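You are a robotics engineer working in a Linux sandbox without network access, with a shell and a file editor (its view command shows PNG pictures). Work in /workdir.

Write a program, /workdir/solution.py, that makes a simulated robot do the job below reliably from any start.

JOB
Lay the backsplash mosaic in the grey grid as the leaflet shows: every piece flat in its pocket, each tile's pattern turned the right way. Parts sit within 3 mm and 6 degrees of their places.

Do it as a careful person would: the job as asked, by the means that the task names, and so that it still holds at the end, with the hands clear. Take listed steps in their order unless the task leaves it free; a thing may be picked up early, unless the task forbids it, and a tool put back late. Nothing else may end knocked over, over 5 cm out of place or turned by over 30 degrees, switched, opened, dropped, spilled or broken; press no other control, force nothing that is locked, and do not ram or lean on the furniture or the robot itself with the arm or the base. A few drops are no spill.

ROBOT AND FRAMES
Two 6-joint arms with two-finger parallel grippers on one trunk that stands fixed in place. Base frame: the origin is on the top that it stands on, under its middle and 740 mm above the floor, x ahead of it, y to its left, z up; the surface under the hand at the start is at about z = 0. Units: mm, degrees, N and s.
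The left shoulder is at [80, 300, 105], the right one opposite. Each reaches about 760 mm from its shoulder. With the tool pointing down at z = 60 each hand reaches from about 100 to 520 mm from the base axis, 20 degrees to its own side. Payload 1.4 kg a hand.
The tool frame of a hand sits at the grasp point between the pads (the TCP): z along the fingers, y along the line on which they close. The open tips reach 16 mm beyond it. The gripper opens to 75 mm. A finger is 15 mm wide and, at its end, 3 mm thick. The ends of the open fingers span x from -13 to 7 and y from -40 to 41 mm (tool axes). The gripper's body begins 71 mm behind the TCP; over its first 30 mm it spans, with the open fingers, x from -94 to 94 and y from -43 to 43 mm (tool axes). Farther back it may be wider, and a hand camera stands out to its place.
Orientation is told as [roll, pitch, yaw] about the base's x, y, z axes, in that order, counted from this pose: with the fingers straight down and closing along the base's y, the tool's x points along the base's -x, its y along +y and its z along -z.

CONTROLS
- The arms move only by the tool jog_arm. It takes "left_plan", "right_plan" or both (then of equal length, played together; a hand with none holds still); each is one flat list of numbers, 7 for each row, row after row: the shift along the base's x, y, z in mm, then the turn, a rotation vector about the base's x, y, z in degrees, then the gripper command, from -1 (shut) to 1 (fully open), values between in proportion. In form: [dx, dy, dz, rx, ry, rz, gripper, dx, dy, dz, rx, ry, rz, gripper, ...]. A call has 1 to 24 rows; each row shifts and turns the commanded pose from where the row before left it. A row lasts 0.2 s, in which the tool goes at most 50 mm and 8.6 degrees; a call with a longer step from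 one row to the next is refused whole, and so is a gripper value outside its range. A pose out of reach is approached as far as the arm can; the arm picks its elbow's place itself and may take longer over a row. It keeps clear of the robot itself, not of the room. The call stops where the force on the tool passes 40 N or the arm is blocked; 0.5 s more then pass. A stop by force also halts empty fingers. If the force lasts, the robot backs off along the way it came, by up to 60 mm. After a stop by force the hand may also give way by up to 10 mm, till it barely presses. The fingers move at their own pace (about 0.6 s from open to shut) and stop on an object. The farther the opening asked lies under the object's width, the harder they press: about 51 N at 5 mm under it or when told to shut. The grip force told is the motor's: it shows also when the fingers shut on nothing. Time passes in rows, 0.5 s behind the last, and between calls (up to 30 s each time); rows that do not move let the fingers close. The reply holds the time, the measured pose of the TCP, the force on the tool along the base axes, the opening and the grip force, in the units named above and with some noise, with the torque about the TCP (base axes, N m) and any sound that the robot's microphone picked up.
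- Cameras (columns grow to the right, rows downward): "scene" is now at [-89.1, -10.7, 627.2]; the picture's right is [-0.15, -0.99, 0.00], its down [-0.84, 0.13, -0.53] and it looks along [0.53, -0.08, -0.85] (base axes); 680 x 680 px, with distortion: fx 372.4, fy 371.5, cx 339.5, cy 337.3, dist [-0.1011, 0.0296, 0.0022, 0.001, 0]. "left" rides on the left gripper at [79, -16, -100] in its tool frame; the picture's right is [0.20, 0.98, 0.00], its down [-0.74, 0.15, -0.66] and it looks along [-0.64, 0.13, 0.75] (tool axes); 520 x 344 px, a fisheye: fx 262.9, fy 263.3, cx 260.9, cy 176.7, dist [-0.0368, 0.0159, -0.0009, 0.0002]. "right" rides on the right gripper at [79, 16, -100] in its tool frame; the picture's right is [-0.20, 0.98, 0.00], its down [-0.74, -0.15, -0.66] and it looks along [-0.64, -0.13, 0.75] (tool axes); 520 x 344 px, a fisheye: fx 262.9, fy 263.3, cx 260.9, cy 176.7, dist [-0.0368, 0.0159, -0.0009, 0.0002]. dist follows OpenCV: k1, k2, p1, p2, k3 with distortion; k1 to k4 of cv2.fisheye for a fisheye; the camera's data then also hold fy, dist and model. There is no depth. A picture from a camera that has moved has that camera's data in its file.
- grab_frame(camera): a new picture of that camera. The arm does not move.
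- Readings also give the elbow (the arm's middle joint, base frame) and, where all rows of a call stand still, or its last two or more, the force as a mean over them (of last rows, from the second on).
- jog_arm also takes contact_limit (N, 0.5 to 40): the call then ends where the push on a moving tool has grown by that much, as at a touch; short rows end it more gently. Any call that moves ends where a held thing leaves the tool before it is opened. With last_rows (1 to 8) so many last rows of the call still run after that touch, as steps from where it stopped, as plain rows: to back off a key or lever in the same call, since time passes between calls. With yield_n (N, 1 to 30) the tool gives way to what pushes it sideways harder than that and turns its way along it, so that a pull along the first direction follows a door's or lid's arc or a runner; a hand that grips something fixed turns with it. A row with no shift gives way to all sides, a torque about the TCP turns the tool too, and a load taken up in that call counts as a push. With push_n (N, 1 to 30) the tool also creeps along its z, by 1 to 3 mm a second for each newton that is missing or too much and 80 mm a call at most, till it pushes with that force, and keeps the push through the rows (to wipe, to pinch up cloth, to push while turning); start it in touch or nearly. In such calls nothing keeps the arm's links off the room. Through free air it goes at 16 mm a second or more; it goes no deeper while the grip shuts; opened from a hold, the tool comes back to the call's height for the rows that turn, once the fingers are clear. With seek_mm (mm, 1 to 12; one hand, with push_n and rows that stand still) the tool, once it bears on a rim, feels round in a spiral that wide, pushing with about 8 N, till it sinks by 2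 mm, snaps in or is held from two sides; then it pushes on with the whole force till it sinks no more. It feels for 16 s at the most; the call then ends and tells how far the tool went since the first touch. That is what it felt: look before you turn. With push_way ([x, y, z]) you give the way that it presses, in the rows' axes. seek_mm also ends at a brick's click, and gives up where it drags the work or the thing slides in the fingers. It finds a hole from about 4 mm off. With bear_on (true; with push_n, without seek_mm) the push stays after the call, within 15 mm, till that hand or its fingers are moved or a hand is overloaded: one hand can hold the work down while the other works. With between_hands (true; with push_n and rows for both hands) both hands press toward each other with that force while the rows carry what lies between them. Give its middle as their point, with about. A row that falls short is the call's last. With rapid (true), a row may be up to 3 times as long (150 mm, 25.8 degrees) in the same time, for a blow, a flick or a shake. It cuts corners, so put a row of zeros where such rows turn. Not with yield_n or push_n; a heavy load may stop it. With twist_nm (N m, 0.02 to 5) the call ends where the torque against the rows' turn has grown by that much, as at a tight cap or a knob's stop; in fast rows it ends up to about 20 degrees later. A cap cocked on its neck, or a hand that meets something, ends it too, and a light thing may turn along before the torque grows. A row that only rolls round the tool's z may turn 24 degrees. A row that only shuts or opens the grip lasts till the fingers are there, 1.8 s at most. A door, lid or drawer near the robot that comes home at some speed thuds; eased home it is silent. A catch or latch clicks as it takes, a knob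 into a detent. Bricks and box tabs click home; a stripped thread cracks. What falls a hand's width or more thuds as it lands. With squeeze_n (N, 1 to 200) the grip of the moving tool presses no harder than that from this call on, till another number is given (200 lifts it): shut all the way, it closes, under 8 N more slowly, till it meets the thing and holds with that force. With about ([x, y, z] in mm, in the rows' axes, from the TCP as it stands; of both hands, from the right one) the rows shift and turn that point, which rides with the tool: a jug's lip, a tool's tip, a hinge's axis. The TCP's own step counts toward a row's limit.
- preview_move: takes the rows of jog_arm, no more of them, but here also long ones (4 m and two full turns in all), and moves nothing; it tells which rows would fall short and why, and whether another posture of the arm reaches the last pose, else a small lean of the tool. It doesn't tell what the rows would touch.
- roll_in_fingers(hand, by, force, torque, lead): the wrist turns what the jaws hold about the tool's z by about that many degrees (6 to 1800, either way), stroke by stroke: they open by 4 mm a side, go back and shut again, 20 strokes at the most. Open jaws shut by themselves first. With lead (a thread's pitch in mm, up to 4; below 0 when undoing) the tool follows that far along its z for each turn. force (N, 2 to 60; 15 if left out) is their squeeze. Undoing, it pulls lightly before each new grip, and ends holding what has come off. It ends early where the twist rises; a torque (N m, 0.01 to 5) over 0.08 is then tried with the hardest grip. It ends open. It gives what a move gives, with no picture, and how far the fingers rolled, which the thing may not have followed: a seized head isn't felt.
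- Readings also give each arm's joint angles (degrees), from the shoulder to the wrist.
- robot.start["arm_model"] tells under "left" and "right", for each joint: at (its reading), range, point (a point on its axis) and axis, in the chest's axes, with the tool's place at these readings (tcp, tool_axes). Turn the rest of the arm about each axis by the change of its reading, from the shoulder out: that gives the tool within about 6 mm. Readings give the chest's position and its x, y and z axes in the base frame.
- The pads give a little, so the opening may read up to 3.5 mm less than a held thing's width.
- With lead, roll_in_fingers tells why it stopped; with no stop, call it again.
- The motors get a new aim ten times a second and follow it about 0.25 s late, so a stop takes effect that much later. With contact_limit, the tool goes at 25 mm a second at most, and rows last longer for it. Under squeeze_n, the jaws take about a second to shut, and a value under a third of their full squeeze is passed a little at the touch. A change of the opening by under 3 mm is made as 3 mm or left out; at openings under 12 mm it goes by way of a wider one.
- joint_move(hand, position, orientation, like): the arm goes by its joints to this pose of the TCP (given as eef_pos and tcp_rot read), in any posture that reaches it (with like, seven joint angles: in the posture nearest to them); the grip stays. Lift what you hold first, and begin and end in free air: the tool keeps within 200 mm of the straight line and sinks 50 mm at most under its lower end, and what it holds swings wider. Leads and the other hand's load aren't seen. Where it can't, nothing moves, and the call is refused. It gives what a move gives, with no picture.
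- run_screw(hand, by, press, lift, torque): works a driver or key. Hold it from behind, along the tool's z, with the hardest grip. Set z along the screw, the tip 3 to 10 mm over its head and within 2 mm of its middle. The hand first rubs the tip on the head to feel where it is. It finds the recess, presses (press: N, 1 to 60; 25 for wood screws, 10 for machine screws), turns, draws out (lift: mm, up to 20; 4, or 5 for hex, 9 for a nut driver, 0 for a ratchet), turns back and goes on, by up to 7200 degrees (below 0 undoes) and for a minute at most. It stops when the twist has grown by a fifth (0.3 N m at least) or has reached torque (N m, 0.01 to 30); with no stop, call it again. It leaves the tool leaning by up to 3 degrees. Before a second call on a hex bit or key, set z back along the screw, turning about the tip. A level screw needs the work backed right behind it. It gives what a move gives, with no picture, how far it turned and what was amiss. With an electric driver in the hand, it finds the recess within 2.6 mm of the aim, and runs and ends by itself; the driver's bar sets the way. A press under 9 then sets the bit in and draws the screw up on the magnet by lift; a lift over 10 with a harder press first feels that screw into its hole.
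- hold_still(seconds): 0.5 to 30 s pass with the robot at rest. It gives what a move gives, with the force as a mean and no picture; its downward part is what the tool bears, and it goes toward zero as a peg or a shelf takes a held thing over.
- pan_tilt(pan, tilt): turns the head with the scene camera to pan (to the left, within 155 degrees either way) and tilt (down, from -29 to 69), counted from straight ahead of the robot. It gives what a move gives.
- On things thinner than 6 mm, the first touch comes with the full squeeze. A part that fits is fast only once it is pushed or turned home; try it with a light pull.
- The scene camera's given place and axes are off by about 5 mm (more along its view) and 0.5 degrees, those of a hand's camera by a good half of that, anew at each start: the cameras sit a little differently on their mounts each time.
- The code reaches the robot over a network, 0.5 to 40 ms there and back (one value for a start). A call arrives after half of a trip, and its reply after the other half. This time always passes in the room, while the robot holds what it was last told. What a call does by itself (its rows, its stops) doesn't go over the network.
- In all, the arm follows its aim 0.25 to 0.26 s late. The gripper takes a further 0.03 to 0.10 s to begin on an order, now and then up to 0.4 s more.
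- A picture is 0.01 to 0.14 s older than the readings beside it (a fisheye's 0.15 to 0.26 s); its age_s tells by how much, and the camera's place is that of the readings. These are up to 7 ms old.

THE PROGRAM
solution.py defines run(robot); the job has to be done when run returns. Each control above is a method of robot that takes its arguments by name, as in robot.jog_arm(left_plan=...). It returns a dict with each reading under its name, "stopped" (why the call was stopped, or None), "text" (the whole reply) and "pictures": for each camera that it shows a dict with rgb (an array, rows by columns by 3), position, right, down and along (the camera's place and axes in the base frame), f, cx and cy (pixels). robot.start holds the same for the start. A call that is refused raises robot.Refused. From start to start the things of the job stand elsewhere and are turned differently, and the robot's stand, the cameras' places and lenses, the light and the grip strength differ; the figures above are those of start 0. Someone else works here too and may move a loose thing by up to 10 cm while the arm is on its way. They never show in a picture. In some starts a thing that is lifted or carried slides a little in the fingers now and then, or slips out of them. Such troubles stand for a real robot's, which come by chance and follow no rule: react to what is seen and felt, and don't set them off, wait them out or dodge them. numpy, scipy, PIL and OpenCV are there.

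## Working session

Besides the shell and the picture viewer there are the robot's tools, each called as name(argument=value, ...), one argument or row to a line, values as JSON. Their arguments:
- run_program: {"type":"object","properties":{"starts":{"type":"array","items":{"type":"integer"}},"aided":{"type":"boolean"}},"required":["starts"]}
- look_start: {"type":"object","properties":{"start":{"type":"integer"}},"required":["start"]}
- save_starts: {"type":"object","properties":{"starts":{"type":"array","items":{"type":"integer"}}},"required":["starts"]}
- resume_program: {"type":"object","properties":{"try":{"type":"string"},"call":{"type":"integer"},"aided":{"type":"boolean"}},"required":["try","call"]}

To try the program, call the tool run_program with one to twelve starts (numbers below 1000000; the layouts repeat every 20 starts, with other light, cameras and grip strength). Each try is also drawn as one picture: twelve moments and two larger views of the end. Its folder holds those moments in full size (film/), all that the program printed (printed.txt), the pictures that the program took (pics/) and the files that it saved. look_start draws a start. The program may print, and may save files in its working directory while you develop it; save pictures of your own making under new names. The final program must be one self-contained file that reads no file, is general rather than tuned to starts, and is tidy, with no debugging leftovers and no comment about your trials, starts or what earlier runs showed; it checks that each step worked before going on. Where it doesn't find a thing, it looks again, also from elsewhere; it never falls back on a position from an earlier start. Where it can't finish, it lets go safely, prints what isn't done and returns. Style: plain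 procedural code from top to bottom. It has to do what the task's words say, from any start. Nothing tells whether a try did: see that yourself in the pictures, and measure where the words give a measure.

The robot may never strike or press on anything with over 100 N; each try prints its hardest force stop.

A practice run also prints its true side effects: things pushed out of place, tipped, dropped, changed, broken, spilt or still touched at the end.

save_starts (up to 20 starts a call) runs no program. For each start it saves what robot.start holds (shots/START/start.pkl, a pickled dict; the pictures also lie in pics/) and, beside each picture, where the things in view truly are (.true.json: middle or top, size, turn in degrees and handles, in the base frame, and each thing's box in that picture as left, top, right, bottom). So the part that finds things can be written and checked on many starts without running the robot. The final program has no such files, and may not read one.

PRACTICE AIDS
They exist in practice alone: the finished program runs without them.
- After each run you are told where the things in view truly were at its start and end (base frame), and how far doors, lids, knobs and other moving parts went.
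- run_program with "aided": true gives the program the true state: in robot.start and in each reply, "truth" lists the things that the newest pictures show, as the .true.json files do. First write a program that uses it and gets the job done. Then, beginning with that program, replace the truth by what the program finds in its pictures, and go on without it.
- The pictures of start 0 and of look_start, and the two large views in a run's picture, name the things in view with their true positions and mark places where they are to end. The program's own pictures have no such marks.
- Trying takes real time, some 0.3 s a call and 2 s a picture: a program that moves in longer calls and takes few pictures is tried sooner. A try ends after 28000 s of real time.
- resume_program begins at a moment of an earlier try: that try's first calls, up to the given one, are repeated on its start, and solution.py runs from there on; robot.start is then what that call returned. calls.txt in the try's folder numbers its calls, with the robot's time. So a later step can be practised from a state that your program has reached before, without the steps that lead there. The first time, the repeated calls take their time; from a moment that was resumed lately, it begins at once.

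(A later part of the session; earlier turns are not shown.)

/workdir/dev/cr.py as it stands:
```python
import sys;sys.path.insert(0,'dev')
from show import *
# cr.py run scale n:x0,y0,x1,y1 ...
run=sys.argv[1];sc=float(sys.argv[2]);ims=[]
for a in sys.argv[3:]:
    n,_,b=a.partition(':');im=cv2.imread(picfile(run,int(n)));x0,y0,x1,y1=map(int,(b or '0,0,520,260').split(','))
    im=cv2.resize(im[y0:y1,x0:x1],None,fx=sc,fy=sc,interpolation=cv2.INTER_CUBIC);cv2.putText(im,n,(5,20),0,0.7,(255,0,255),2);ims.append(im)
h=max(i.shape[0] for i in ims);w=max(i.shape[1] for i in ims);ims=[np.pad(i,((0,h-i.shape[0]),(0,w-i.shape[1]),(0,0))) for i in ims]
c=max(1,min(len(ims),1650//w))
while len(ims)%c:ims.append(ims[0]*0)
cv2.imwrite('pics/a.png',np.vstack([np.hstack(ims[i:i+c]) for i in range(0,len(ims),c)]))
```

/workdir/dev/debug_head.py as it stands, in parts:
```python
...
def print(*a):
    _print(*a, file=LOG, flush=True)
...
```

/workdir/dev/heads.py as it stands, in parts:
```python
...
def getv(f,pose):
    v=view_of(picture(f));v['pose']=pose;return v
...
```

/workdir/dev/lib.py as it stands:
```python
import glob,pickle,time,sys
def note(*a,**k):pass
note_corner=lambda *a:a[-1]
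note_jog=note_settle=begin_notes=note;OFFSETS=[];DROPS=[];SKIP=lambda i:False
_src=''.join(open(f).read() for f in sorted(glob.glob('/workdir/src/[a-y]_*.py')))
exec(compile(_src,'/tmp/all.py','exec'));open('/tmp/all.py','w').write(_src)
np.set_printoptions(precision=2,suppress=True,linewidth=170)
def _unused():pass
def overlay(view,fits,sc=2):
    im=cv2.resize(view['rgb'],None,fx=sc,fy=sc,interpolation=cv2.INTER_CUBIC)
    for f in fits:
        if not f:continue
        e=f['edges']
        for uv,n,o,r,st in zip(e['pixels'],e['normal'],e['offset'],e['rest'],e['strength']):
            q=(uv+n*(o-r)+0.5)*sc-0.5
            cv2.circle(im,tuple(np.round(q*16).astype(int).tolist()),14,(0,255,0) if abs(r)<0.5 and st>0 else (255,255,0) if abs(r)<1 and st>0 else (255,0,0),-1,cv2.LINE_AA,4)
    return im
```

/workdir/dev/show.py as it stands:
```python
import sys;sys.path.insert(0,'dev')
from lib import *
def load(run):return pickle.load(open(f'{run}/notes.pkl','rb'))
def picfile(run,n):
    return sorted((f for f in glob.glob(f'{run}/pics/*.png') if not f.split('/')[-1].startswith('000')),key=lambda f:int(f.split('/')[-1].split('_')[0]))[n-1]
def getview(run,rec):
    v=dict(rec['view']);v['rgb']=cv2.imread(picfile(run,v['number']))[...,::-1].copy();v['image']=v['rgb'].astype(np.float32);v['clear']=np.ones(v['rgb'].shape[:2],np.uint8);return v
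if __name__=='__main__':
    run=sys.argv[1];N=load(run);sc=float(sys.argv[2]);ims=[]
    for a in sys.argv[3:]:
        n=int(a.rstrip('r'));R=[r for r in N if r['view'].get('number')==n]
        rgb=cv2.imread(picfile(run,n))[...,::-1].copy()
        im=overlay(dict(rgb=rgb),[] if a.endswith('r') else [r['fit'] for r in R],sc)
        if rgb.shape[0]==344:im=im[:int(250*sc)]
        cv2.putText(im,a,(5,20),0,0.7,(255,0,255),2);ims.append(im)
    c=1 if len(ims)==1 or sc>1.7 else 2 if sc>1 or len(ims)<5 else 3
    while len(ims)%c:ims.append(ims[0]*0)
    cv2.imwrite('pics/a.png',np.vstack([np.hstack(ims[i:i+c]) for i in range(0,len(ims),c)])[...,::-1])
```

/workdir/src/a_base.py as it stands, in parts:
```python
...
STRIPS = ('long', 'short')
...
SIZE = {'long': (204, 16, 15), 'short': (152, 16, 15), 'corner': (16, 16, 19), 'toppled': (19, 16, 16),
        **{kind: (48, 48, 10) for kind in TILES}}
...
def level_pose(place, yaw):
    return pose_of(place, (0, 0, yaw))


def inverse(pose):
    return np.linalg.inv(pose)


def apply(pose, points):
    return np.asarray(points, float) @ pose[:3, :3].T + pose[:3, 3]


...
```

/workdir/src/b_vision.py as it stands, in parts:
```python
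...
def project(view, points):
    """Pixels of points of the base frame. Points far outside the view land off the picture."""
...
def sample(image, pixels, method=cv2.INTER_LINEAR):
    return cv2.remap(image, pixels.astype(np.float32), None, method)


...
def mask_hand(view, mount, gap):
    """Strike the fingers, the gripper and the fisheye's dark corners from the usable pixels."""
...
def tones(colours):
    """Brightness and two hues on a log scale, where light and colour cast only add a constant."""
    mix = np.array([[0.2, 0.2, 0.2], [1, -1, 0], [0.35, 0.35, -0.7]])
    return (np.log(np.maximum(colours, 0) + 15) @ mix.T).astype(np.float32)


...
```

run_program(
  starts=[141,150,151,152,153,154,160,161],
  aided=true,
)

```text
start 141: the program ran to its end; ended at 349 s after 126 calls; force stops 0; side effects: none; picture: runs/029_start141/film.png
truly, at the start (base frame, mm): blue tile middle [180.0, 25.0, 24.0], turned -93.0 degrees; yellow tile middle [180.0, -435.0, 24.0], turned -178.0 degrees; yellow tile middle [265.0, 105.0, 24.0], turned -89.0 degrees; blue tile middle [180.0, -355.0, 24.0], turned -92.0 degrees; green tile middle [350.0, -355.0, 24.0], turned -87.0 degrees; red tile middle [265.0, -435.0, 24.0], turned 93.0 degrees; red tile middle [350.0, 105.0, 24.0], turned -2.0 degrees; green tile middle [265.0, -355.0, 24.0], turned 89.0 degrees; blue tile middle [180.0, 105.0, 24.0], turned -177.0 degrees; yellow tile middle [265.0, 25.0, 24.0], turned -1.0 degrees; yellow tile middle [350.0, -435.0, 24.0], turned 179.0 degrees; blue tile middle [350.0, 25.0, 24.0], turned 88.0 degrees; long border strip middle [285.0, 230.0, 27.0], turned 0.0 degrees; short border strip middle [285.0, 180.0, 27.0], turned 0.0 degrees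; long border strip middle [285.0, -560.0, 27.0], turned 0.0 degrees; short border strip middle [285.0, -510.0, 27.0], turned 0.0 degrees
truly, at the end (base frame, mm): blue tile middle [180.0, 25.0, 24.0], turned -93.0 degrees; yellow tile middle [180.0, -435.0, 24.0], turned -178.0 degrees; yellow tile middle [265.0, 105.0, 24.0], turned -89.0 degrees; blue tile middle [180.0, -355.0, 24.0], turned -92.0 degrees; green tile middle [350.0, -355.0, 24.0], turned -87.0 degrees; red tile middle [265.0, -435.0, 24.0], turned 93.0 degrees; red tile middle [350.0, 105.0, 24.0], turned -2.0 degrees; green tile middle [265.0, -355.0, 24.0], turned 89.0 degrees; blue tile middle [180.0, 105.0, 24.0], turned -177.0 degrees; yellow tile middle [265.0, 25.0, 24.0], turned -1.0 degrees; yellow tile middle [350.0, -435.0, 24.0], turned 179.0 degrees; blue tile middle [350.0, 25.0, 24.0], turned 88.0 degrees; long border strip middle [285.0, 230.0, 27.0], turned 0.0 degrees; short border strip middle [285.0, 180.0, 27.0], turned 0.0 degrees; long border strip middle [285.0, -560.0, 27.0], turned 0.0 degrees; short border strip middle [285.0, -510.0, 27.0], turned 0.0 degrees
real 455 cpu 81 empty [0, 1, 2, 3, 4, 5, 6, 7, 8, 9, 10, 11, 12, 13, 14, 15, 16, 17, 18, 19]

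start 150: the program ran to its end; ended at 219 s after 90 calls; force stops 0; side effects: none; picture: runs/029_start150/film.png
truly, at the start (base frame, mm): blue tile middle [230.0, 75.0, 24.0], turned -93.0 degrees; yellow tile middle [230.0, -385.0, 24.0], turned -178.0 degrees; yellow tile middle [315.0, 155.0, 24.0], turned -89.0 degrees; blue tile middle [230.0, -305.0, 24.0], turned -92.0 degrees; green tile middle [400.0, -305.0, 24.0], turned -87.0 degrees; red tile middle [315.0, -385.0, 24.0], turned 93.0 degrees; red tile middle [400.0, 155.0, 24.0], turned -2.0 degrees; green tile middle [315.0, -305.0, 24.0], turned 89.0 degrees; blue tile middle [230.0, 155.0, 24.0], turned -177.0 degrees; yellow tile middle [315.0, 75.0, 24.0], turned -1.0 degrees; yellow tile middle [400.0, -385.0, 24.0], turned 179.0 degrees; blue tile middle [400.0, 75.0, 24.0], turned 88.0 degrees; long border strip middle [335.0, 280.0, 27.0], turned 0.0 degrees; short border strip middle [335.0, 230.0, 27.0], turned 0.0 degrees; long border strip middle [335.0, -510.0, 27.0], turned 0.0 degrees; short border strip middle [335.0, -460.0, 27.0], turned 0.0 degrees
truly, at the end (base frame, mm): blue tile middle [230.0, 75.0, 24.0], turned -93.0 degrees; yellow tile middle [230.0, -385.0, 24.0], turned -178.0 degrees; yellow tile middle [315.0, 155.0, 24.0], turned -89.0 degrees; blue tile middle [230.0, -305.0, 24.0], turned -92.0 degrees; green tile middle [400.0, -305.0, 24.0], turned -87.0 degrees; red tile middle [315.0, -385.0, 24.0], turned 93.0 degrees; red tile middle [400.0, 155.0, 24.0], turned -2.0 degrees; green tile middle [315.0, -305.0, 24.0], turned 89.0 degrees; blue tile middle [230.0, 155.0, 24.0], turned -177.0 degrees; yellow tile middle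 [315.0, 75.0, 24.0], turned -1.0 degrees; yellow tile middle [400.0, -385.0, 24.0], turned 179.0 degrees; blue tile middle [400.0, 75.0, 24.0], turned 88.0 degrees; long border strip middle [335.0, 280.0, 27.0], turned 0.0 degrees; short border strip middle [335.0, 230.0, 27.0], turned 0.0 degrees; long border strip middle [335.0, -510.0, 27.0], turned 0.0 degrees; short border strip middle [335.0, -460.0, 27.0], turned 0.0 degrees
real 257 cpu 19 empty [0, 1, 2, 3, 4, 5, 6, 7, 8, 9, 10, 11, 12, 13, 14, 15, 16, 17, 18, 19]

start 151: the program ran to its end; ended at 336 s after 125 calls; force stops 0; side effects: none; picture: runs/029_start151/film.png
truly, at the start (base frame, mm): blue tile middle [180.0, 25.0, 24.0], turned -93.0 degrees; yellow tile middle [180.0, -435.0, 24.0], turned -178.0 degrees; yellow tile middle [265.0, 105.0, 24.0], turned -89.0 degrees; blue tile middle [180.0, -355.0, 24.0], turned -92.0 degrees; green tile middle [350.0, -355.0, 24.0], turned -87.0 degrees; red tile middle [265.0, -435.0, 24.0], turned 93.0 degrees; red tile middle [350.0, 105.0, 24.0], turned -2.0 degrees; green tile middle [265.0, -355.0, 24.0], turned 89.0 degrees; blue tile middle [180.0, 105.0, 24.0], turned -177.0 degrees; yellow tile middle [265.0, 25.0, 24.0], turned -1.0 degrees; yellow tile middle [350.0, -435.0, 24.0], turned 179.0 degrees; blue tile middle [350.0, 25.0, 24.0], turned 88.0 degrees; long border strip middle [285.0, 230.0, 27.0], turned 0.0 degrees; short border strip middle [285.0, 180.0, 27.0], turned 0.0 degrees; long border strip middle [285.0, -560.0, 27.0], turned 0.0 degrees; short border strip middle [285.0, -510.0, 27.0], turned 0.0 degrees
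truly, at the end (base frame, mm): blue tile middle [180.0, 25.0, 24.0], turned -93.0 degrees; yellow tile middle [180.0, -435.0, 24.0], turned -178.0 degrees; yellow tile middle [265.0, 105.0, 24.0], turned -89.0 degrees; blue tile middle [180.0, -355.0, 24.0], turned -92.0 degrees; green tile middle [350.0, -355.0, 24.0], turned -87.0 degrees; red tile middle [265.0, -435.0, 24.0], turned 93.0 degrees; red tile middle [350.0, 105.0, 24.0], turned -2.0 degrees; green tile middle [265.0, -355.0, 24.0], turned 89.0 degrees; blue tile middle [180.0, 105.0, 24.0], turned -177.0 degrees; yellow tile middle [265.0, 25.0, 24.0], turned -1.0 degrees; yellow tile middle [350.0, -435.0, 24.0], turned 179.0 degrees; blue tile middle [350.0, 25.0, 24.0], turned 88.0 degrees; long border strip middle [285.0, 230.0, 27.0], turned 0.0 degrees; short border strip middle [285.0, 180.0, 27.0], turned 0.0 degrees; long border strip middle [285.0, -560.0, 27.0], turned 0.0 degrees; short border strip middle [285.0, -510.0, 27.0], turned 0.0 degrees
real 429 cpu 70 empty [0, 1, 2, 3, 4, 5, 6, 7, 8, 9, 10, 11, 12, 13, 14, 15, 16, 17, 18, 19]

start 152: the program ran to its end; ended at 240 s after 96 calls; force stops 0; side effects: none; picture: runs/029_start152/film.png
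truly, at the start (base frame, mm): blue tile middle [230.0, 75.0, 24.0], turned -93.0 degrees; yellow tile middle [230.0, -385.0, 24.0], turned -178.0 degrees; yellow tile middle [315.0, 155.0, 24.0], turned -89.0 degrees; blue tile middle [230.0, -305.0, 24.0], turned -92.0 degrees; green tile middle [400.0, -305.0, 24.0], turned -87.0 degrees; red tile middle [315.0, -385.0, 24.0], turned 93.0 degrees; red tile middle [400.0, 155.0, 24.0], turned -2.0 degrees; green tile middle [315.0, -305.0, 24.0], turned 89.0 degrees; blue tile middle [230.0, 155.0, 24.0], turned -177.0 degrees; yellow tile middle [315.0, 75.0, 24.0], turned -1.0 degrees; yellow tile middle [400.0, -385.0, 24.0], turned 179.0 degrees; blue tile middle [400.0, 75.0, 24.0], turned 88.0 degrees; long border strip middle [335.0, 280.0, 27.0], turned 0.0 degrees; short border strip middle [335.0, 230.0, 27.0], turned 0.0 degrees; long border strip middle [335.0, -510.0, 27.0], turned 0.0 degrees; short border strip middle [335.0, -460.0, 27.0], turned 0.0 degrees
truly, at the end (base frame, mm): blue tile middle [230.0, 75.0, 24.0], turned -93.0 degrees; yellow tile middle [230.0, -385.0, 24.0], turned -178.0 degrees; yellow tile middle [315.0, 155.0, 24.0], turned -89.0 degrees; blue tile middle [230.0, -305.0, 24.0], turned -92.0 degrees; green tile middle [400.0, -305.0, 24.0], turned -87.0 degrees; red tile middle [315.0, -385.0, 24.0], turned 93.0 degrees; red tile middle [400.0, 155.0, 24.0], turned -2.0 degrees; green tile middle [315.0, -305.0, 24.0], turned 89.0 degrees; blue tile middle [230.0, 155.0, 24.0], turned -177.0 degrees; yellow tile middle [315.0, 75.0, 24.0], turned -1.0 degrees; yellow tile middle [400.0, -385.0, 24.0], turned 179.0 degrees; blue tile middle [400.0, 75.0, 24.0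], turned 88.0 degrees; long border strip middle [335.0, 280.0, 27.0], turned 0.0 degrees; short border strip middle [335.0, 230.0, 27.0], turned 0.0 degrees; long border strip middle [335.0, -510.0, 27.0], turned 0.0 degrees; short border strip middle [335.0, -460.0, 27.0], turned 0.0 degrees
real 275 cpu 19 empty [0, 1, 2, 3, 4, 5, 6, 7, 8, 9, 10, 11, 12, 13, 14, 15, 16, 17, 18, 19]

start 153: the program ran to its end; ended at 251 s after 97 calls; force stops 0; side effects: none; picture: runs/029_start153/film.png
truly, at the start (base frame, mm): blue tile middle [180.0, 125.0, 24.0], turned -93.0 degrees; yellow tile middle [180.0, -335.0, 24.0], turned -178.0 degrees; yellow tile middle [265.0, 205.0, 24.0], turned -89.0 degrees; blue tile middle [180.0, -255.0, 24.0], turned -92.0 degrees; green tile middle [350.0, -255.0, 24.0], turned -87.0 degrees; red tile middle [265.0, -335.0, 24.0], turned 93.0 degrees; red tile middle [350.0, 205.0, 24.0], turned -2.0 degrees; green tile middle [265.0, -255.0, 24.0], turned 89.0 degrees; blue tile middle [180.0, 205.0, 24.0], turned -177.0 degrees; yellow tile middle [265.0, 125.0, 24.0], turned -1.0 degrees; yellow tile middle [350.0, -335.0, 24.0], turned 179.0 degrees; blue tile middle [350.0, 125.0, 24.0], turned 88.0 degrees; long border strip middle [285.0, 330.0, 27.0], turned 0.0 degrees; short border strip middle [285.0, 280.0, 27.0], turned 0.0 degrees; long border strip middle [285.0, -460.0, 27.0], turned 0.0 degrees; short border strip middle [285.0, -410.0, 27.0], turned 0.0 degrees
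truly, at the end (base frame, mm): blue tile middle [180.0, 125.0, 24.0], turned -93.0 degrees; yellow tile middle [180.0, -335.0, 24.0], turned -178.0 degrees; yellow tile middle [265.0, 205.0, 24.0], turned -89.0 degrees; blue tile middle [180.0, -255.0, 24.0], turned -92.0 degrees; green tile middle [350.0, -255.0, 24.0], turned -87.0 degrees; red tile middle [265.0, -335.0, 24.0], turned 93.0 degrees; red tile middle [350.0, 205.0, 24.0], turned -2.0 degrees; green tile middle [265.0, -255.0, 24.0], turned 89.0 degrees; blue tile middle [180.0, 205.0, 24.0], turned -177.0 degrees; yellow tile middle [265.0, 125.0, 24.0], turned -1.0 degrees; yellow tile middle [350.0, -335.0, 24.0], turned 179.0 degrees; blue tile middle [350.0, 125.0, 24.0], turned 88.0 degrees; long border strip middle [285.0, 330.0, 27.0], turned 0.0 degrees; short border strip middle [285.0, 280.0, 27.0], turned 0.0 degrees; long border strip middle [285.0, -460.0, 27.0], turned 0.0 degrees; short border strip middle [285.0, -410.0, 27.0], turned 0.0 degrees
real 290 cpu 19 empty [0, 1, 2, 3, 4, 5, 6, 7, 8, 9, 10, 11, 12, 13, 14, 15, 16, 17, 18, 19]

start 154: the program ran to its end; ended at 242 s after 97 calls; force stops 0; side effects: none; picture: runs/029_start154/film.png
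truly, at the start (base frame, mm): blue tile middle [180.0, 75.0, 24.0], turned -93.0 degrees; yellow tile middle [265.0, 155.0, 24.0], turned -89.0 degrees; blue tile middle [180.0, -305.0, 24.0], turned -92.0 degrees; green tile middle [350.0, -305.0, 24.0], turned -87.0 degrees; red tile middle [265.0, -385.0, 24.0], turned 93.0 degrees; red tile middle [350.0, 155.0, 24.0], turned -2.0 degrees; green tile middle [265.0, -305.0, 24.0], turned 89.0 degrees; blue tile middle [180.0, 155.0, 24.0], turned -177.0 degrees; yellow tile middle [265.0, 75.0, 24.0], turned -1.0 degrees; yellow tile middle [350.0, -385.0, 24.0], turned 179.0 degrees; blue tile middle [350.0, 75.0, 24.0], turned 88.0 degrees; long border strip middle [285.0, 280.0, 27.0], turned 0.0 degrees; short border strip middle [285.0, 230.0, 27.0], turned 0.0 degrees; long border strip middle [285.0, -510.0, 27.0], turned 0.0 degrees; short border strip middle [285.0, -460.0, 27.0], turned 0.0 degrees; corner tile middle [422.0, 36.0, 22.0], turned -98.0 degrees
truly, at the end (base frame, mm): blue tile middle [180.0, 75.0, 24.0], turned -93.0 degrees; yellow tile middle [180.0, -385.0, 24.0], turned -178.0 degrees; yellow tile middle [265.0, 155.0, 24.0], turned -89.0 degrees; blue tile middle [180.0, -305.0, 24.0], turned -92.0 degrees; green tile middle [350.0, -305.0, 24.0], turned -87.0 degrees; red tile middle [265.0, -385.0, 24.0], turned 93.0 degrees; red tile middle [350.0, 155.0, 24.0], turned -2.0 degrees; green tile middle [265.0, -305.0, 24.0], turned 89.0 degrees; blue tile middle [180.0, 155.0, 24.0], turned -177.0 degrees; yellow tile middle [265.0, 75.0, 24.0], turned -1.0 degrees; yellow tile middle [350.0, -385.0, 24.0], turned 179.0 degrees; blue tile middle [350.0, 75.0, 24.0],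 turned 88.0 degrees; long border strip middle [285.0, 280.0, 27.0], turned 0.0 degrees; short border strip middle [285.0, 230.0, 27.0], turned 0.0 degrees; long border strip middle [285.0, -510.0, 27.0], turned 0.0 degrees; short border strip middle [285.0, -460.0, 27.0], turned 0.0 degrees
real 289 cpu 28 empty [0, 1, 2, 3, 4, 5, 6, 7, 8, 9, 10, 11, 12, 13, 14, 15, 16, 17, 18, 19]

start 160: the program ran to its end; ended at 254 s after 99 calls; force stops 0; side effects: none; picture: runs/029_start160/film.png
truly, at the start (base frame, mm): blue tile middle [180.0, 125.0, 24.0], turned -93.0 degrees; yellow tile middle [180.0, -335.0, 24.0], turned -178.0 degrees; yellow tile middle [265.0, 205.0, 24.0], turned -89.0 degrees; blue tile middle [180.0, -255.0, 24.0], turned -92.0 degrees; green tile middle [350.0, -255.0, 24.0], turned -87.0 degrees; red tile middle [265.0, -335.0, 24.0], turned 93.0 degrees; red tile middle [350.0, 205.0, 24.0], turned -2.0 degrees; green tile middle [265.0, -255.0, 24.0], turned 89.0 degrees; blue tile middle [180.0, 205.0, 24.0], turned -177.0 degrees; yellow tile middle [265.0, 125.0, 24.0], turned -1.0 degrees; yellow tile middle [350.0, -335.0, 24.0], turned 179.0 degrees; blue tile middle [350.0, 125.0, 24.0], turned 88.0 degrees; long border strip middle [285.0, 330.0, 27.0], turned 0.0 degrees; short border strip middle [285.0, 280.0, 27.0], turned 0.0 degrees; long border strip middle [285.0, -460.0, 27.0], turned 0.0 degrees; short border strip middle [285.0, -410.0, 27.0], turned 0.0 degrees
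truly, at the end (base frame, mm): blue tile middle [180.0, 125.0, 24.0], turned -93.0 degrees; yellow tile middle [180.0, -335.0, 24.0], turned -178.0 degrees; yellow tile middle [265.0, 205.0, 24.0], turned -89.0 degrees; blue tile middle [180.0, -255.0, 24.0], turned -92.0 degrees; green tile middle [350.0, -255.0, 24.0], turned -87.0 degrees; red tile middle [265.0, -335.0, 24.0], turned 93.0 degrees; red tile middle [350.0, 205.0, 24.0], turned -2.0 degrees; green tile middle [265.0, -255.0, 24.0], turned 89.0 degrees; blue tile middle [180.0, 205.0, 24.0], turned -177.0 degrees; yellow tile middle [265.0, 125.0, 24.0], turned -1.0 degrees; yellow tile middle [350.0, -335.0, 24.0], turned 179.0 degrees; blue tile middle [350.0, 125.0, 24.0], turned 88.0 degrees; long border strip middle [285.0, 330.0, 27.0], turned 0.0 degrees; short border strip middle [285.0, 280.0, 27.0], turned 0.0 degrees; long border strip middle [285.0, -460.0, 27.0], turned 0.0 degrees; short border strip middle [285.0, -410.0, 27.0], turned 0.0 degrees
real 282 cpu 19 empty [0, 1, 2, 3, 4, 5, 6, 7, 8, 9, 10, 11, 12, 13, 14, 15, 16, 17, 18, 19]

start 161: the program ran to its end; ended at 407 s after 137 calls; force stops 0; side effects: none; picture: runs/029_start161/film.png
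truly, at the start (base frame, mm): blue tile middle [180.0, 25.0, 24.0], turned -93.0 degrees; yellow tile middle [180.0, -435.0, 24.0], turned -178.0 degrees; yellow tile middle [265.0, 105.0, 24.0], turned -89.0 degrees; blue tile middle [180.0, -355.0, 24.0], turned -92.0 degrees; green tile middle [350.0, -355.0, 24.0], turned -87.0 degrees; red tile middle [265.0, -435.0, 24.0], turned 93.0 degrees; red tile middle [350.0, 105.0, 24.0], turned -2.0 degrees; green tile middle [265.0, -355.0, 24.0], turned 89.0 degrees; blue tile middle [180.0, 105.0, 24.0], turned -177.0 degrees; yellow tile middle [265.0, 25.0, 24.0], turned -1.0 degrees; yellow tile middle [350.0, -435.0, 24.0], turned 179.0 degrees; blue tile middle [350.0, 25.0, 24.0], turned 88.0 degrees; long border strip middle [285.0, 230.0, 27.0], turned 0.0 degrees; short border strip middle [285.0, 180.0, 27.0], turned 0.0 degrees; long border strip middle [285.0, -560.0, 27.0], turned 0.0 degrees; short border strip middle [285.0, -510.0, 27.0], turned 0.0 degrees
truly, at the end (base frame, mm): blue tile middle [180.0, 25.0, 24.0], turned -93.0 degrees; yellow tile middle [180.0, -435.0, 24.0], turned -178.0 degrees; yellow tile middle [265.0, 105.0, 24.0], turned -89.0 degrees; blue tile middle [180.0, -355.0, 24.0], turned -92.0 degrees; green tile middle [350.0, -355.0, 24.0], turned -87.0 degrees; red tile middle [265.0, -435.0, 24.0], turned 93.0 degrees; red tile middle [350.0, 105.0, 24.0], turned -2.0 degrees; green tile middle [265.0, -355.0, 24.0], turned 89.0 degrees; blue tile middle [180.0, 105.0, 24.0], turned -177.0 degrees; yellow tile middle [265.0, 25.0, 24.0], turned -1.0 degrees; yellow tile middle [350.0, -435.0, 24.0], turned 179.0 degrees; blue tile middle [350.0, 25.0, 24.0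], turned 88.0 degrees; long border strip middle [285.0, 230.0, 27.0], turned 0.0 degrees; short border strip middle [285.0, 180.0, 27.0], turned 0.0 degrees; long border strip middle [285.0, -560.0, 27.0], turned 0.0 degrees; short border strip middle [285.0, -510.0, 27.0], turned 0.0 degrees
real 532 cpu 121 empty [0, 1, 2, 3, 4, 5, 6, 7, 8, 9, 10, 11, 12, 13, 14, 15, 16, 17, 18, 19]
```

```bash
cd /workdir; for r in runs/029_*; do echo $r; grep -h "MEASURE\|RESULT\|STOP\|Error" $r/log.txt | sed 's/np.int64//g' | cut -c4-200; done
```

```text
runs/029_start141
MEASURE long [263. 185.] {'long': (115, (48)), 'short': (146, (24))} 5 30 .................................-#####################################-.......-+-..........
RESULT short short [-2.  0.] [ -1.63 345.16  18.  ]
MEASURE short [262. 236.] {'long': (184, (28)), 'short': (152, (32))} 5 35 .....--------..............-++++##############################################..............
RESULT long long [2. 0.] [  1.73 396.14  18.  ]
MEASURE long [ 318. -502.] {'long': (112, (-48)), 'short': (149, (-28))} 5 40 ....................+#####################################-.....................------------
RESULT short short [-2.  0.] [  -2.35 -341.84   18.  ]
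MEASURE short [ 319. -559.] {'long': (198, (-28)), 'short': (152, (-48))} 5 45 ..............##################################################+...........................
RESULT long long [-2.  0.] [  -1.75 -398.84   18.  ]
runs/029_start150
MEASURE short [ 357. -502.] {'long': (199, (-24)), 'short': (152, (-48))} 5 19 ...............##################################################+..........................
RESULT long long [2. 0.] [  -0.87 -389.93   18.  ]
MEASURE long [ 354. -451.] {'long': (106, (0)), 'short': (150, (-20))} 5 24 ......................######################################................................
RESULT short short [6. 0.] [  -0.15 -338.93   18.  ]
MEASURE long [359. 230.] {'long': (103, (-12)), 'short': (146, (-28))} 5 29 ....................-#####################################..................................
RESULT short short [-2.  0.] [ -1.84 342.07  18.  ]
MEASURE short [303. 281.] {'long': (198, (28)), 'short': (152, (16))} 4 33 ............................##################################################..............
RESULT long long [2. 0.] [ -1.13 393.07  18.  ]
runs/029_start151
MEASURE long [309. 178.] {'long': (97, (-40)), 'short': (143, (-24))} 5 30 .....................######################################.................................
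RESULT short short [2. 0.] [ -0.69 345.13  18.  ]
MEASURE short [260. 226.] {'long': (186, (28)), 'short': (152, (28))} 5 35 --......-..................-+++###############################################.........-----
RESULT long long [2. 0.] [  1.77 393.12  18.  ]
MEASURE long [ 315. -509.] {'long': (112, (-48)), 'short': (149, (-24))} 5 40 ..................-..#####################################+....................----------...
RESULT short short [2. 0.] [   1.7  -341.88   18.  ]
MEASURE short [ 312. -557.] {'long': (199, (-24)), 'short': (152, (-48))} 5 45 ...............###################################################........................-.
RESULT long long [2. 0.] [  -0.75 -389.87   18.  ]
runs/029_start152
MEASURE short [ 353. -498.] {'long': (199, (-20)), 'short': (152, (-20))} 5 19 ...............###################################################..........................
RESULT long long [6. 0.] [   2.84 -390.07   18.  ]
MEASURE long [ 353. -447.] {'long': (101, (-16)), 'short': (146, (-24))} 5 24 .....................-#####################################.................................
RESULT short short [2. 0.] [  -0.81 -339.08   18.  ]
MEASURE long [361. 237.] {'long': (104, (-16)), 'short': (145, (-32))} 5 29 ...................+#####################################-....................---..........-
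RESULT short short [-6.  0.] [ -3.2  344.91  18.  ]
MEASURE short [306. 288.] {'long': (197, (24)), 'short': (150, (4))} 5 34 ...........................##################################################+..............
RESULT long long [-2.  0.] [ -1.85 395.91  18.  ]
runs/029_start153
MEASURE long [307. 276.] {'long': (105, (-8)), 'short': (147, (-24))} 5 19 .....................#####################################-.................................
RESULT short short [2. 0.] [  2.42 342.16  18.  ]
MEASURE long [ 255. -405.] {'long': (106, (24)), 'short': (148, (28))} 5 24 ..................................#####################################+....................
RESULT short short [2. 0.] [  -1.4  -338.82   18.  ]
MEASURE short [ 308. -455.] {'long': (198, (-24)), 'short': (152, (-48))} 5 29 ..............+##################################################-..........................
RESULT long long [2.  0.1] [  -0.66 -389.72   18.  ]
MEASURE short [251. 327.] {'long': (198, (28)), 'short': (151, (16))} 5 34 ............................##################################################+.............
RESULT long long [2. 0.] [ -1.33 393.18  18.  ]
runs/029_start154
MEASURE long [254. 229.] {'long': (104, (24)), 'short': (151, (28))} 5 21 .......-----......................######################################.............++-....
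RESULT short short [2. 0.] [ -0.13 342.37  18.  ]
MEASURE short [304. 280.] {'long': (200, (-20)), 'short': (152, (-44))} 4 25 ...............###################################################...............----.......
RESULT long long [6. 0.] [  2.32 393.33  18.  ]
MEASURE long [ 263. -456.] {'long': (111, (24)), 'short': (149, (24))} 5 30 .................................+#####################################-....................
RESULT short short [-2.  -0.1] [  -2.86 -341.71   18.  ]
MEASURE short [ 266. -506.] {'long': (197, (28)), 'short': (152, (20))} 5 35 ...........................###################################################-.............
RESULT long long [2. 0.] [   2.69 -392.67   18.  ]
runs/029_start160
MEASURE long [313. 277.] {'long': (104, (-12)), 'short': (148, (-28))} 5 19 ....................+#####################################-.................................
RESULT short short [-2.  0.] [ -1.91 342.04  18.  ]
MEASURE long [ 261. -407.] {'long': (109, (24)), 'short': (149, (24))} 5 24 .................................+#####################################.....................
RESULT short short [-2.  0.] [  -2.09 -341.96   18.  ]
MEASURE short [ 311. -458.] {'long': (198, (-24)), 'short': (152, (-48))} 5 29 .........----..##################################################-..........................
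RESULT long long [2. 0.] [  -0.93 -392.96   18.  ]
MEASURE short [257. 328.] {'long': (198, (28)), 'short': (150, (4))} 5 34 ............................###################################################.............
RESULT long long [2. 0.] [ -1.07 393.04  18.  ]
runs/029_start161
MEASURE long [255. 186.] {'long': (120, (52)), 'short': (146, (28))} 5 35 ..................................######################################........-+-.........
RESULT short short [2. 0.] [ -0.49 345.21  18.  ]
MEASURE short [312. 234.] {'long': (134, (-28)), 'short': (132, (-4))} 5 40 ...............--   +++++#+#+###################################........................----
RESULT long short [26.  0.] [ 28.61 393.01  18.  ]
MEASURE short [ 312. -555.] {'long': (197, (-24)), 'short': (151, (-48))} 5 45 ...............##################################################...........................
RESULT long long [2. 0.] [  -0.63 -395.79   18.  ]
MEASURE long [ 262. -501.] {'long': (115, (20)), 'short': (146, (28))} 5 50 .................................-#####################################-.-..................
RESULT short short [2. 0.] [   1.51 -341.81   18.  ]
```

```bash
cd /workdir && python3 dev/cr.py runs/029_start161 1.05 36 37 38 39 40 31; grep -v "^  *#" runs/029_start161/log.txt | cut -c1-100 | grep -i "strip\|short\|long"
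```

```text
  survey short 0.79 [281. 186.] 0
  survey long 0.74 [286. 234.] 0
  survey long 0.69 [ 286. -555.] 0
  survey short 0.66 [ 288. -501.] 0
   MEASURE long [255. 186.] {'long': (120, np.int64(52)), 'short': (146, np.int64(28))} 5 35 .......
   RESULT short short [2. 0.] [ -0.49 345.21  18.  ]
   MEASURE short [312. 234.] {'long': (134, np.int64(-28)), 'short': (132, np.int64(-4))} 5 40 .....
   RESULT long short [26.  0.] [ 28.61 393.01  18.  ]
   MEASURE short [ 312. -555.] {'long': (197, np.int64(-24)), 'short': (151, np.int64(-48))} 5 45 ..
   RESULT long long [2. 0.] [  -0.63 -395.79   18.  ]
   MEASURE long [ 262. -501.] {'long': (115, np.int64(20)), 'short': (146, np.int64(28))} 5 50 .....
   RESULT short short [2. 0.] [   1.51 -341.81   18.  ]
```

View /workdir/pics/a.png

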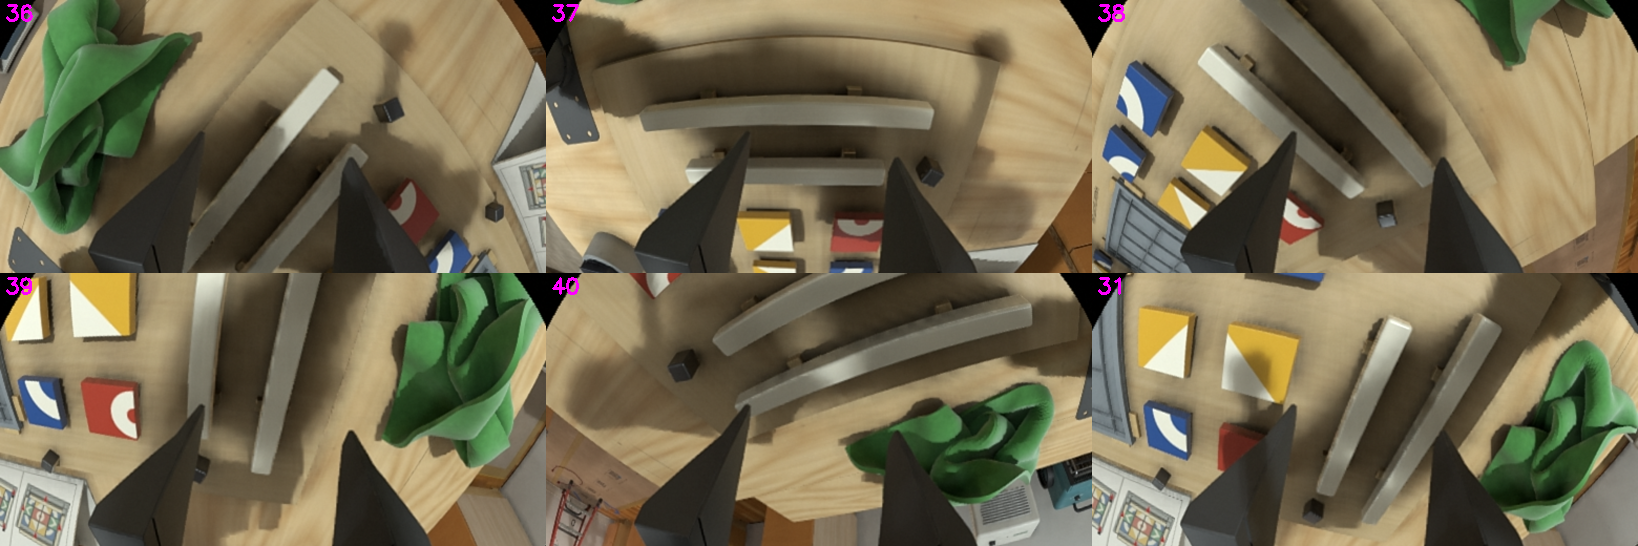

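```bash
cd /workdir && cat > dev/q7.py <<'E'
import sys;sys.path.insert(0,'dev')
from show import *
import re,lib,heads
cases=[]
for run in sorted(glob.glob('runs/029_*')):
    N=load(run);g=[r for r in N if r.get('things')][-1]['things'][0]['pose']
    for m in re.finditer(r'MEASURE (\w+) \[ *(\S+) +(\S+) *\] \{.*\} (\d+) (\d+) ',open(run+'/log.txt').read()):
        vs=[]
        for n in range(int(m[5])-int(m[4])+1,int(m[5])+1):
            r=[r for r in N if r['view'].get('number')==n and r.get('arm')][-1];v=getview(run,r);mask_hand(v,r['arm']['mount'],75);del v['image'];vs.append(v)
        cases.append((run[-3:],STRIPS[m[1]=='long'],level_pose((float(m[2]),float(m[3]),34),0),vs))
R=pickle.load(open('dev/q3.pkl','rb'));hc=[]
for s,f,p,kind,y,res in R[::3]:
    q=res[kind]
    if q[0]>0.68:hc.append((s,kind,q[1],f,p))
def cover(view,pose,along,U,D,T):
    near,options=np.sign(apply(inverse(pose),view['pose'][:3,3])[1]),[]
    rows=[[(x,y,z) for x in along] for y,z in ((0,0),(15*near,-22),(-15*near,0))]
    for aside,turn in product(range(-12,13,3),np.linspace(-4.5,4.5,7)):
        px=project(view,apply(pose@level_pose((0,aside,0),turn),rows));seen=tones(sample(view['image'],px))
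        clear=sample(view['clear'],px,cv2.INTER_NEAREST).all(0);d=seen[0]-seen[1:]
        lead=(np.maximum(U*d[...,0],D*d[...,0])-d[...,2]).min(0)
        options.append((np.clip(lead,0,0.25)@clear,lead,clear))
    _,lead,clear=max(options,key=lambda o:o[0]);core=lead[clear&(np.abs(along)<50)];usual=np.median(core) if len(core)>5 else 0
    return clear*np.clip(lead/(T*usual)-1,-1,1) if usual>0.05 else 0*along
along,slides=np.arange(-182,183,4),np.arange(-72,73,4)
def margin(vs,kind,pose,*a):
    cs=[cover(dict(v,image=v['rgb'].astype(np.float32)),pose,along,*a) for v in vs];c=np.sum(cs,0)/np.maximum(np.count_nonzero(cs,0),1)
    f={k:(4*(np.abs(along-slides[:,None])<SIZE[k][0]/2)@c).max() for k in STRIPS}
    return round(f[kind]-f[STRIPS[kind=='long']])
for a in ((0.4,0.4,0.35),(0.4,0.1,0.35),(0.4,0,0.35),(0.25,0,0.35),(0.25,0.05,0.3),(0.4,0,0.28)):
    M=sorted((margin(vs,k,p,*a),n,k) for n,k,p,vs in cases);print(a,M[:6])
    M=sorted((margin([heads.getv(f,p)],k,q,*a),s,k) for s,k,q,f,p in hc);print('    head',len(M),M[:6])
E
OMP_NUM_THREADS=1 python3 dev/q7.py
```

```text
(0.4, 0.4, 0.35) [(2, '161', 'long'), (26, '161', 'short'), (30, '141', 'short'), (31, '161', 'short'), (32, '141', 'long'), (34, '151', 'long')]
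    head 145 [(24, 141, 'long'), (26, 52, 'short'), (28, 75, 'short'), (30, 3, 'short'), (30, 77, 'short'), (30, 147, 'long')]
(0.4, 0.1, 0.35) [(10, '161', 'long'), (15, '141', 'short'), (15, '161', 'short'), (23, '150', 'short'), (31, '161', 'short'), (32, '141', 'long')]
    head 145 [(18, 21, 'short'), (21, 81, 'short'), (23, 61, 'short'), (25, 121, 'short'), (26, 52, 'short'), (26, 101, 'short')]
(0.4, 0, 0.35) [(10, '141', 'short'), (10, '161', 'short'), (14, '161', 'long'), (15, '150', 'short'), (30, '161', 'short'), (32, '141', 'long')]
    head 145 [(7, 21, 'short'), (9, 81, 'short'), (11, 61, 'short'), (16, 121, 'short'), (17, 119, 'short'), (19, 101, 'short')]
(0.25, 0, 0.35) [(7, '161', 'short'), (9, '141', 'short'), (12, '150', 'short'), (18, '161', 'long'), (31, '141', 'long'), (36, '161', 'short')]
    head 145 [(3, 81, 'short'), (7, 21, 'short'), (10, 121, 'short'), (11, 61, 'short'), (14, 101, 'short'), (15, 2, 'short')]
(0.25, 0.05, 0.3) [(7, '161', 'short'), (9, '141', 'short'), (14, '150', 'short'), (20, '161', 'long'), (34, '161', 'short'), (35, '141', 'long')]
    head 145 [(6, 81, 'short'), (11, 121, 'short'), (12, 21, 'short'), (13, 101, 'short'), (14, 61, 'short'), (17, 75, 'short')]
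(0.4, 0, 0.28) [(4, '161', 'short'), (7, '141', 'short'), (12, '150', 'short'), (20, '161', 'long'), (26, '161', 'short'), (34, '141', 'short')]
    head 145 [(1, 81, 'short'), (3, 21, 'short'), (4, 61, 'short'), (10, 121, 'short'), (11, 119, 'short'), (12, 2, 'short')]
```

```bash
cd /workdir; ls; ls runs | tail -5; wc -l src/*.py; cat dev/build.py
```

```text
dev
keep
log.txt
pics
runs
shots
solution.py
src
src_v1
src_v10
src_v11
src_v12
src_v2
src_v3
src_v4
src_v5
src_v6
src_v7
src_v8
src_v9
start0
029_start152
029_start153
029_start154
029_start160
029_start161
   273 src/a_base.py
   439 src/b_vision.py
   448 src/c_arm.py
   885 src/d_job.py
  2045 total
import glob,sys,re
src=''.join(open(f).read() for f in sorted(glob.glob('/workdir/src/[a-y]_*.py')))
if sys.argv[1]=='clean':
    src=''.join(l for l in src.splitlines(True) if '# DEBUG' not in l)
else:
    src+=open('/workdir/dev/debug_head.py').read()+'SKIP=lambda i:False\nOFFSETS=[]\nDROPS={}\n'+'\n'.join(sys.argv[2:])+'\n'
compile(src,'x','exec');open('/workdir/solution.py','w').write(src)
```

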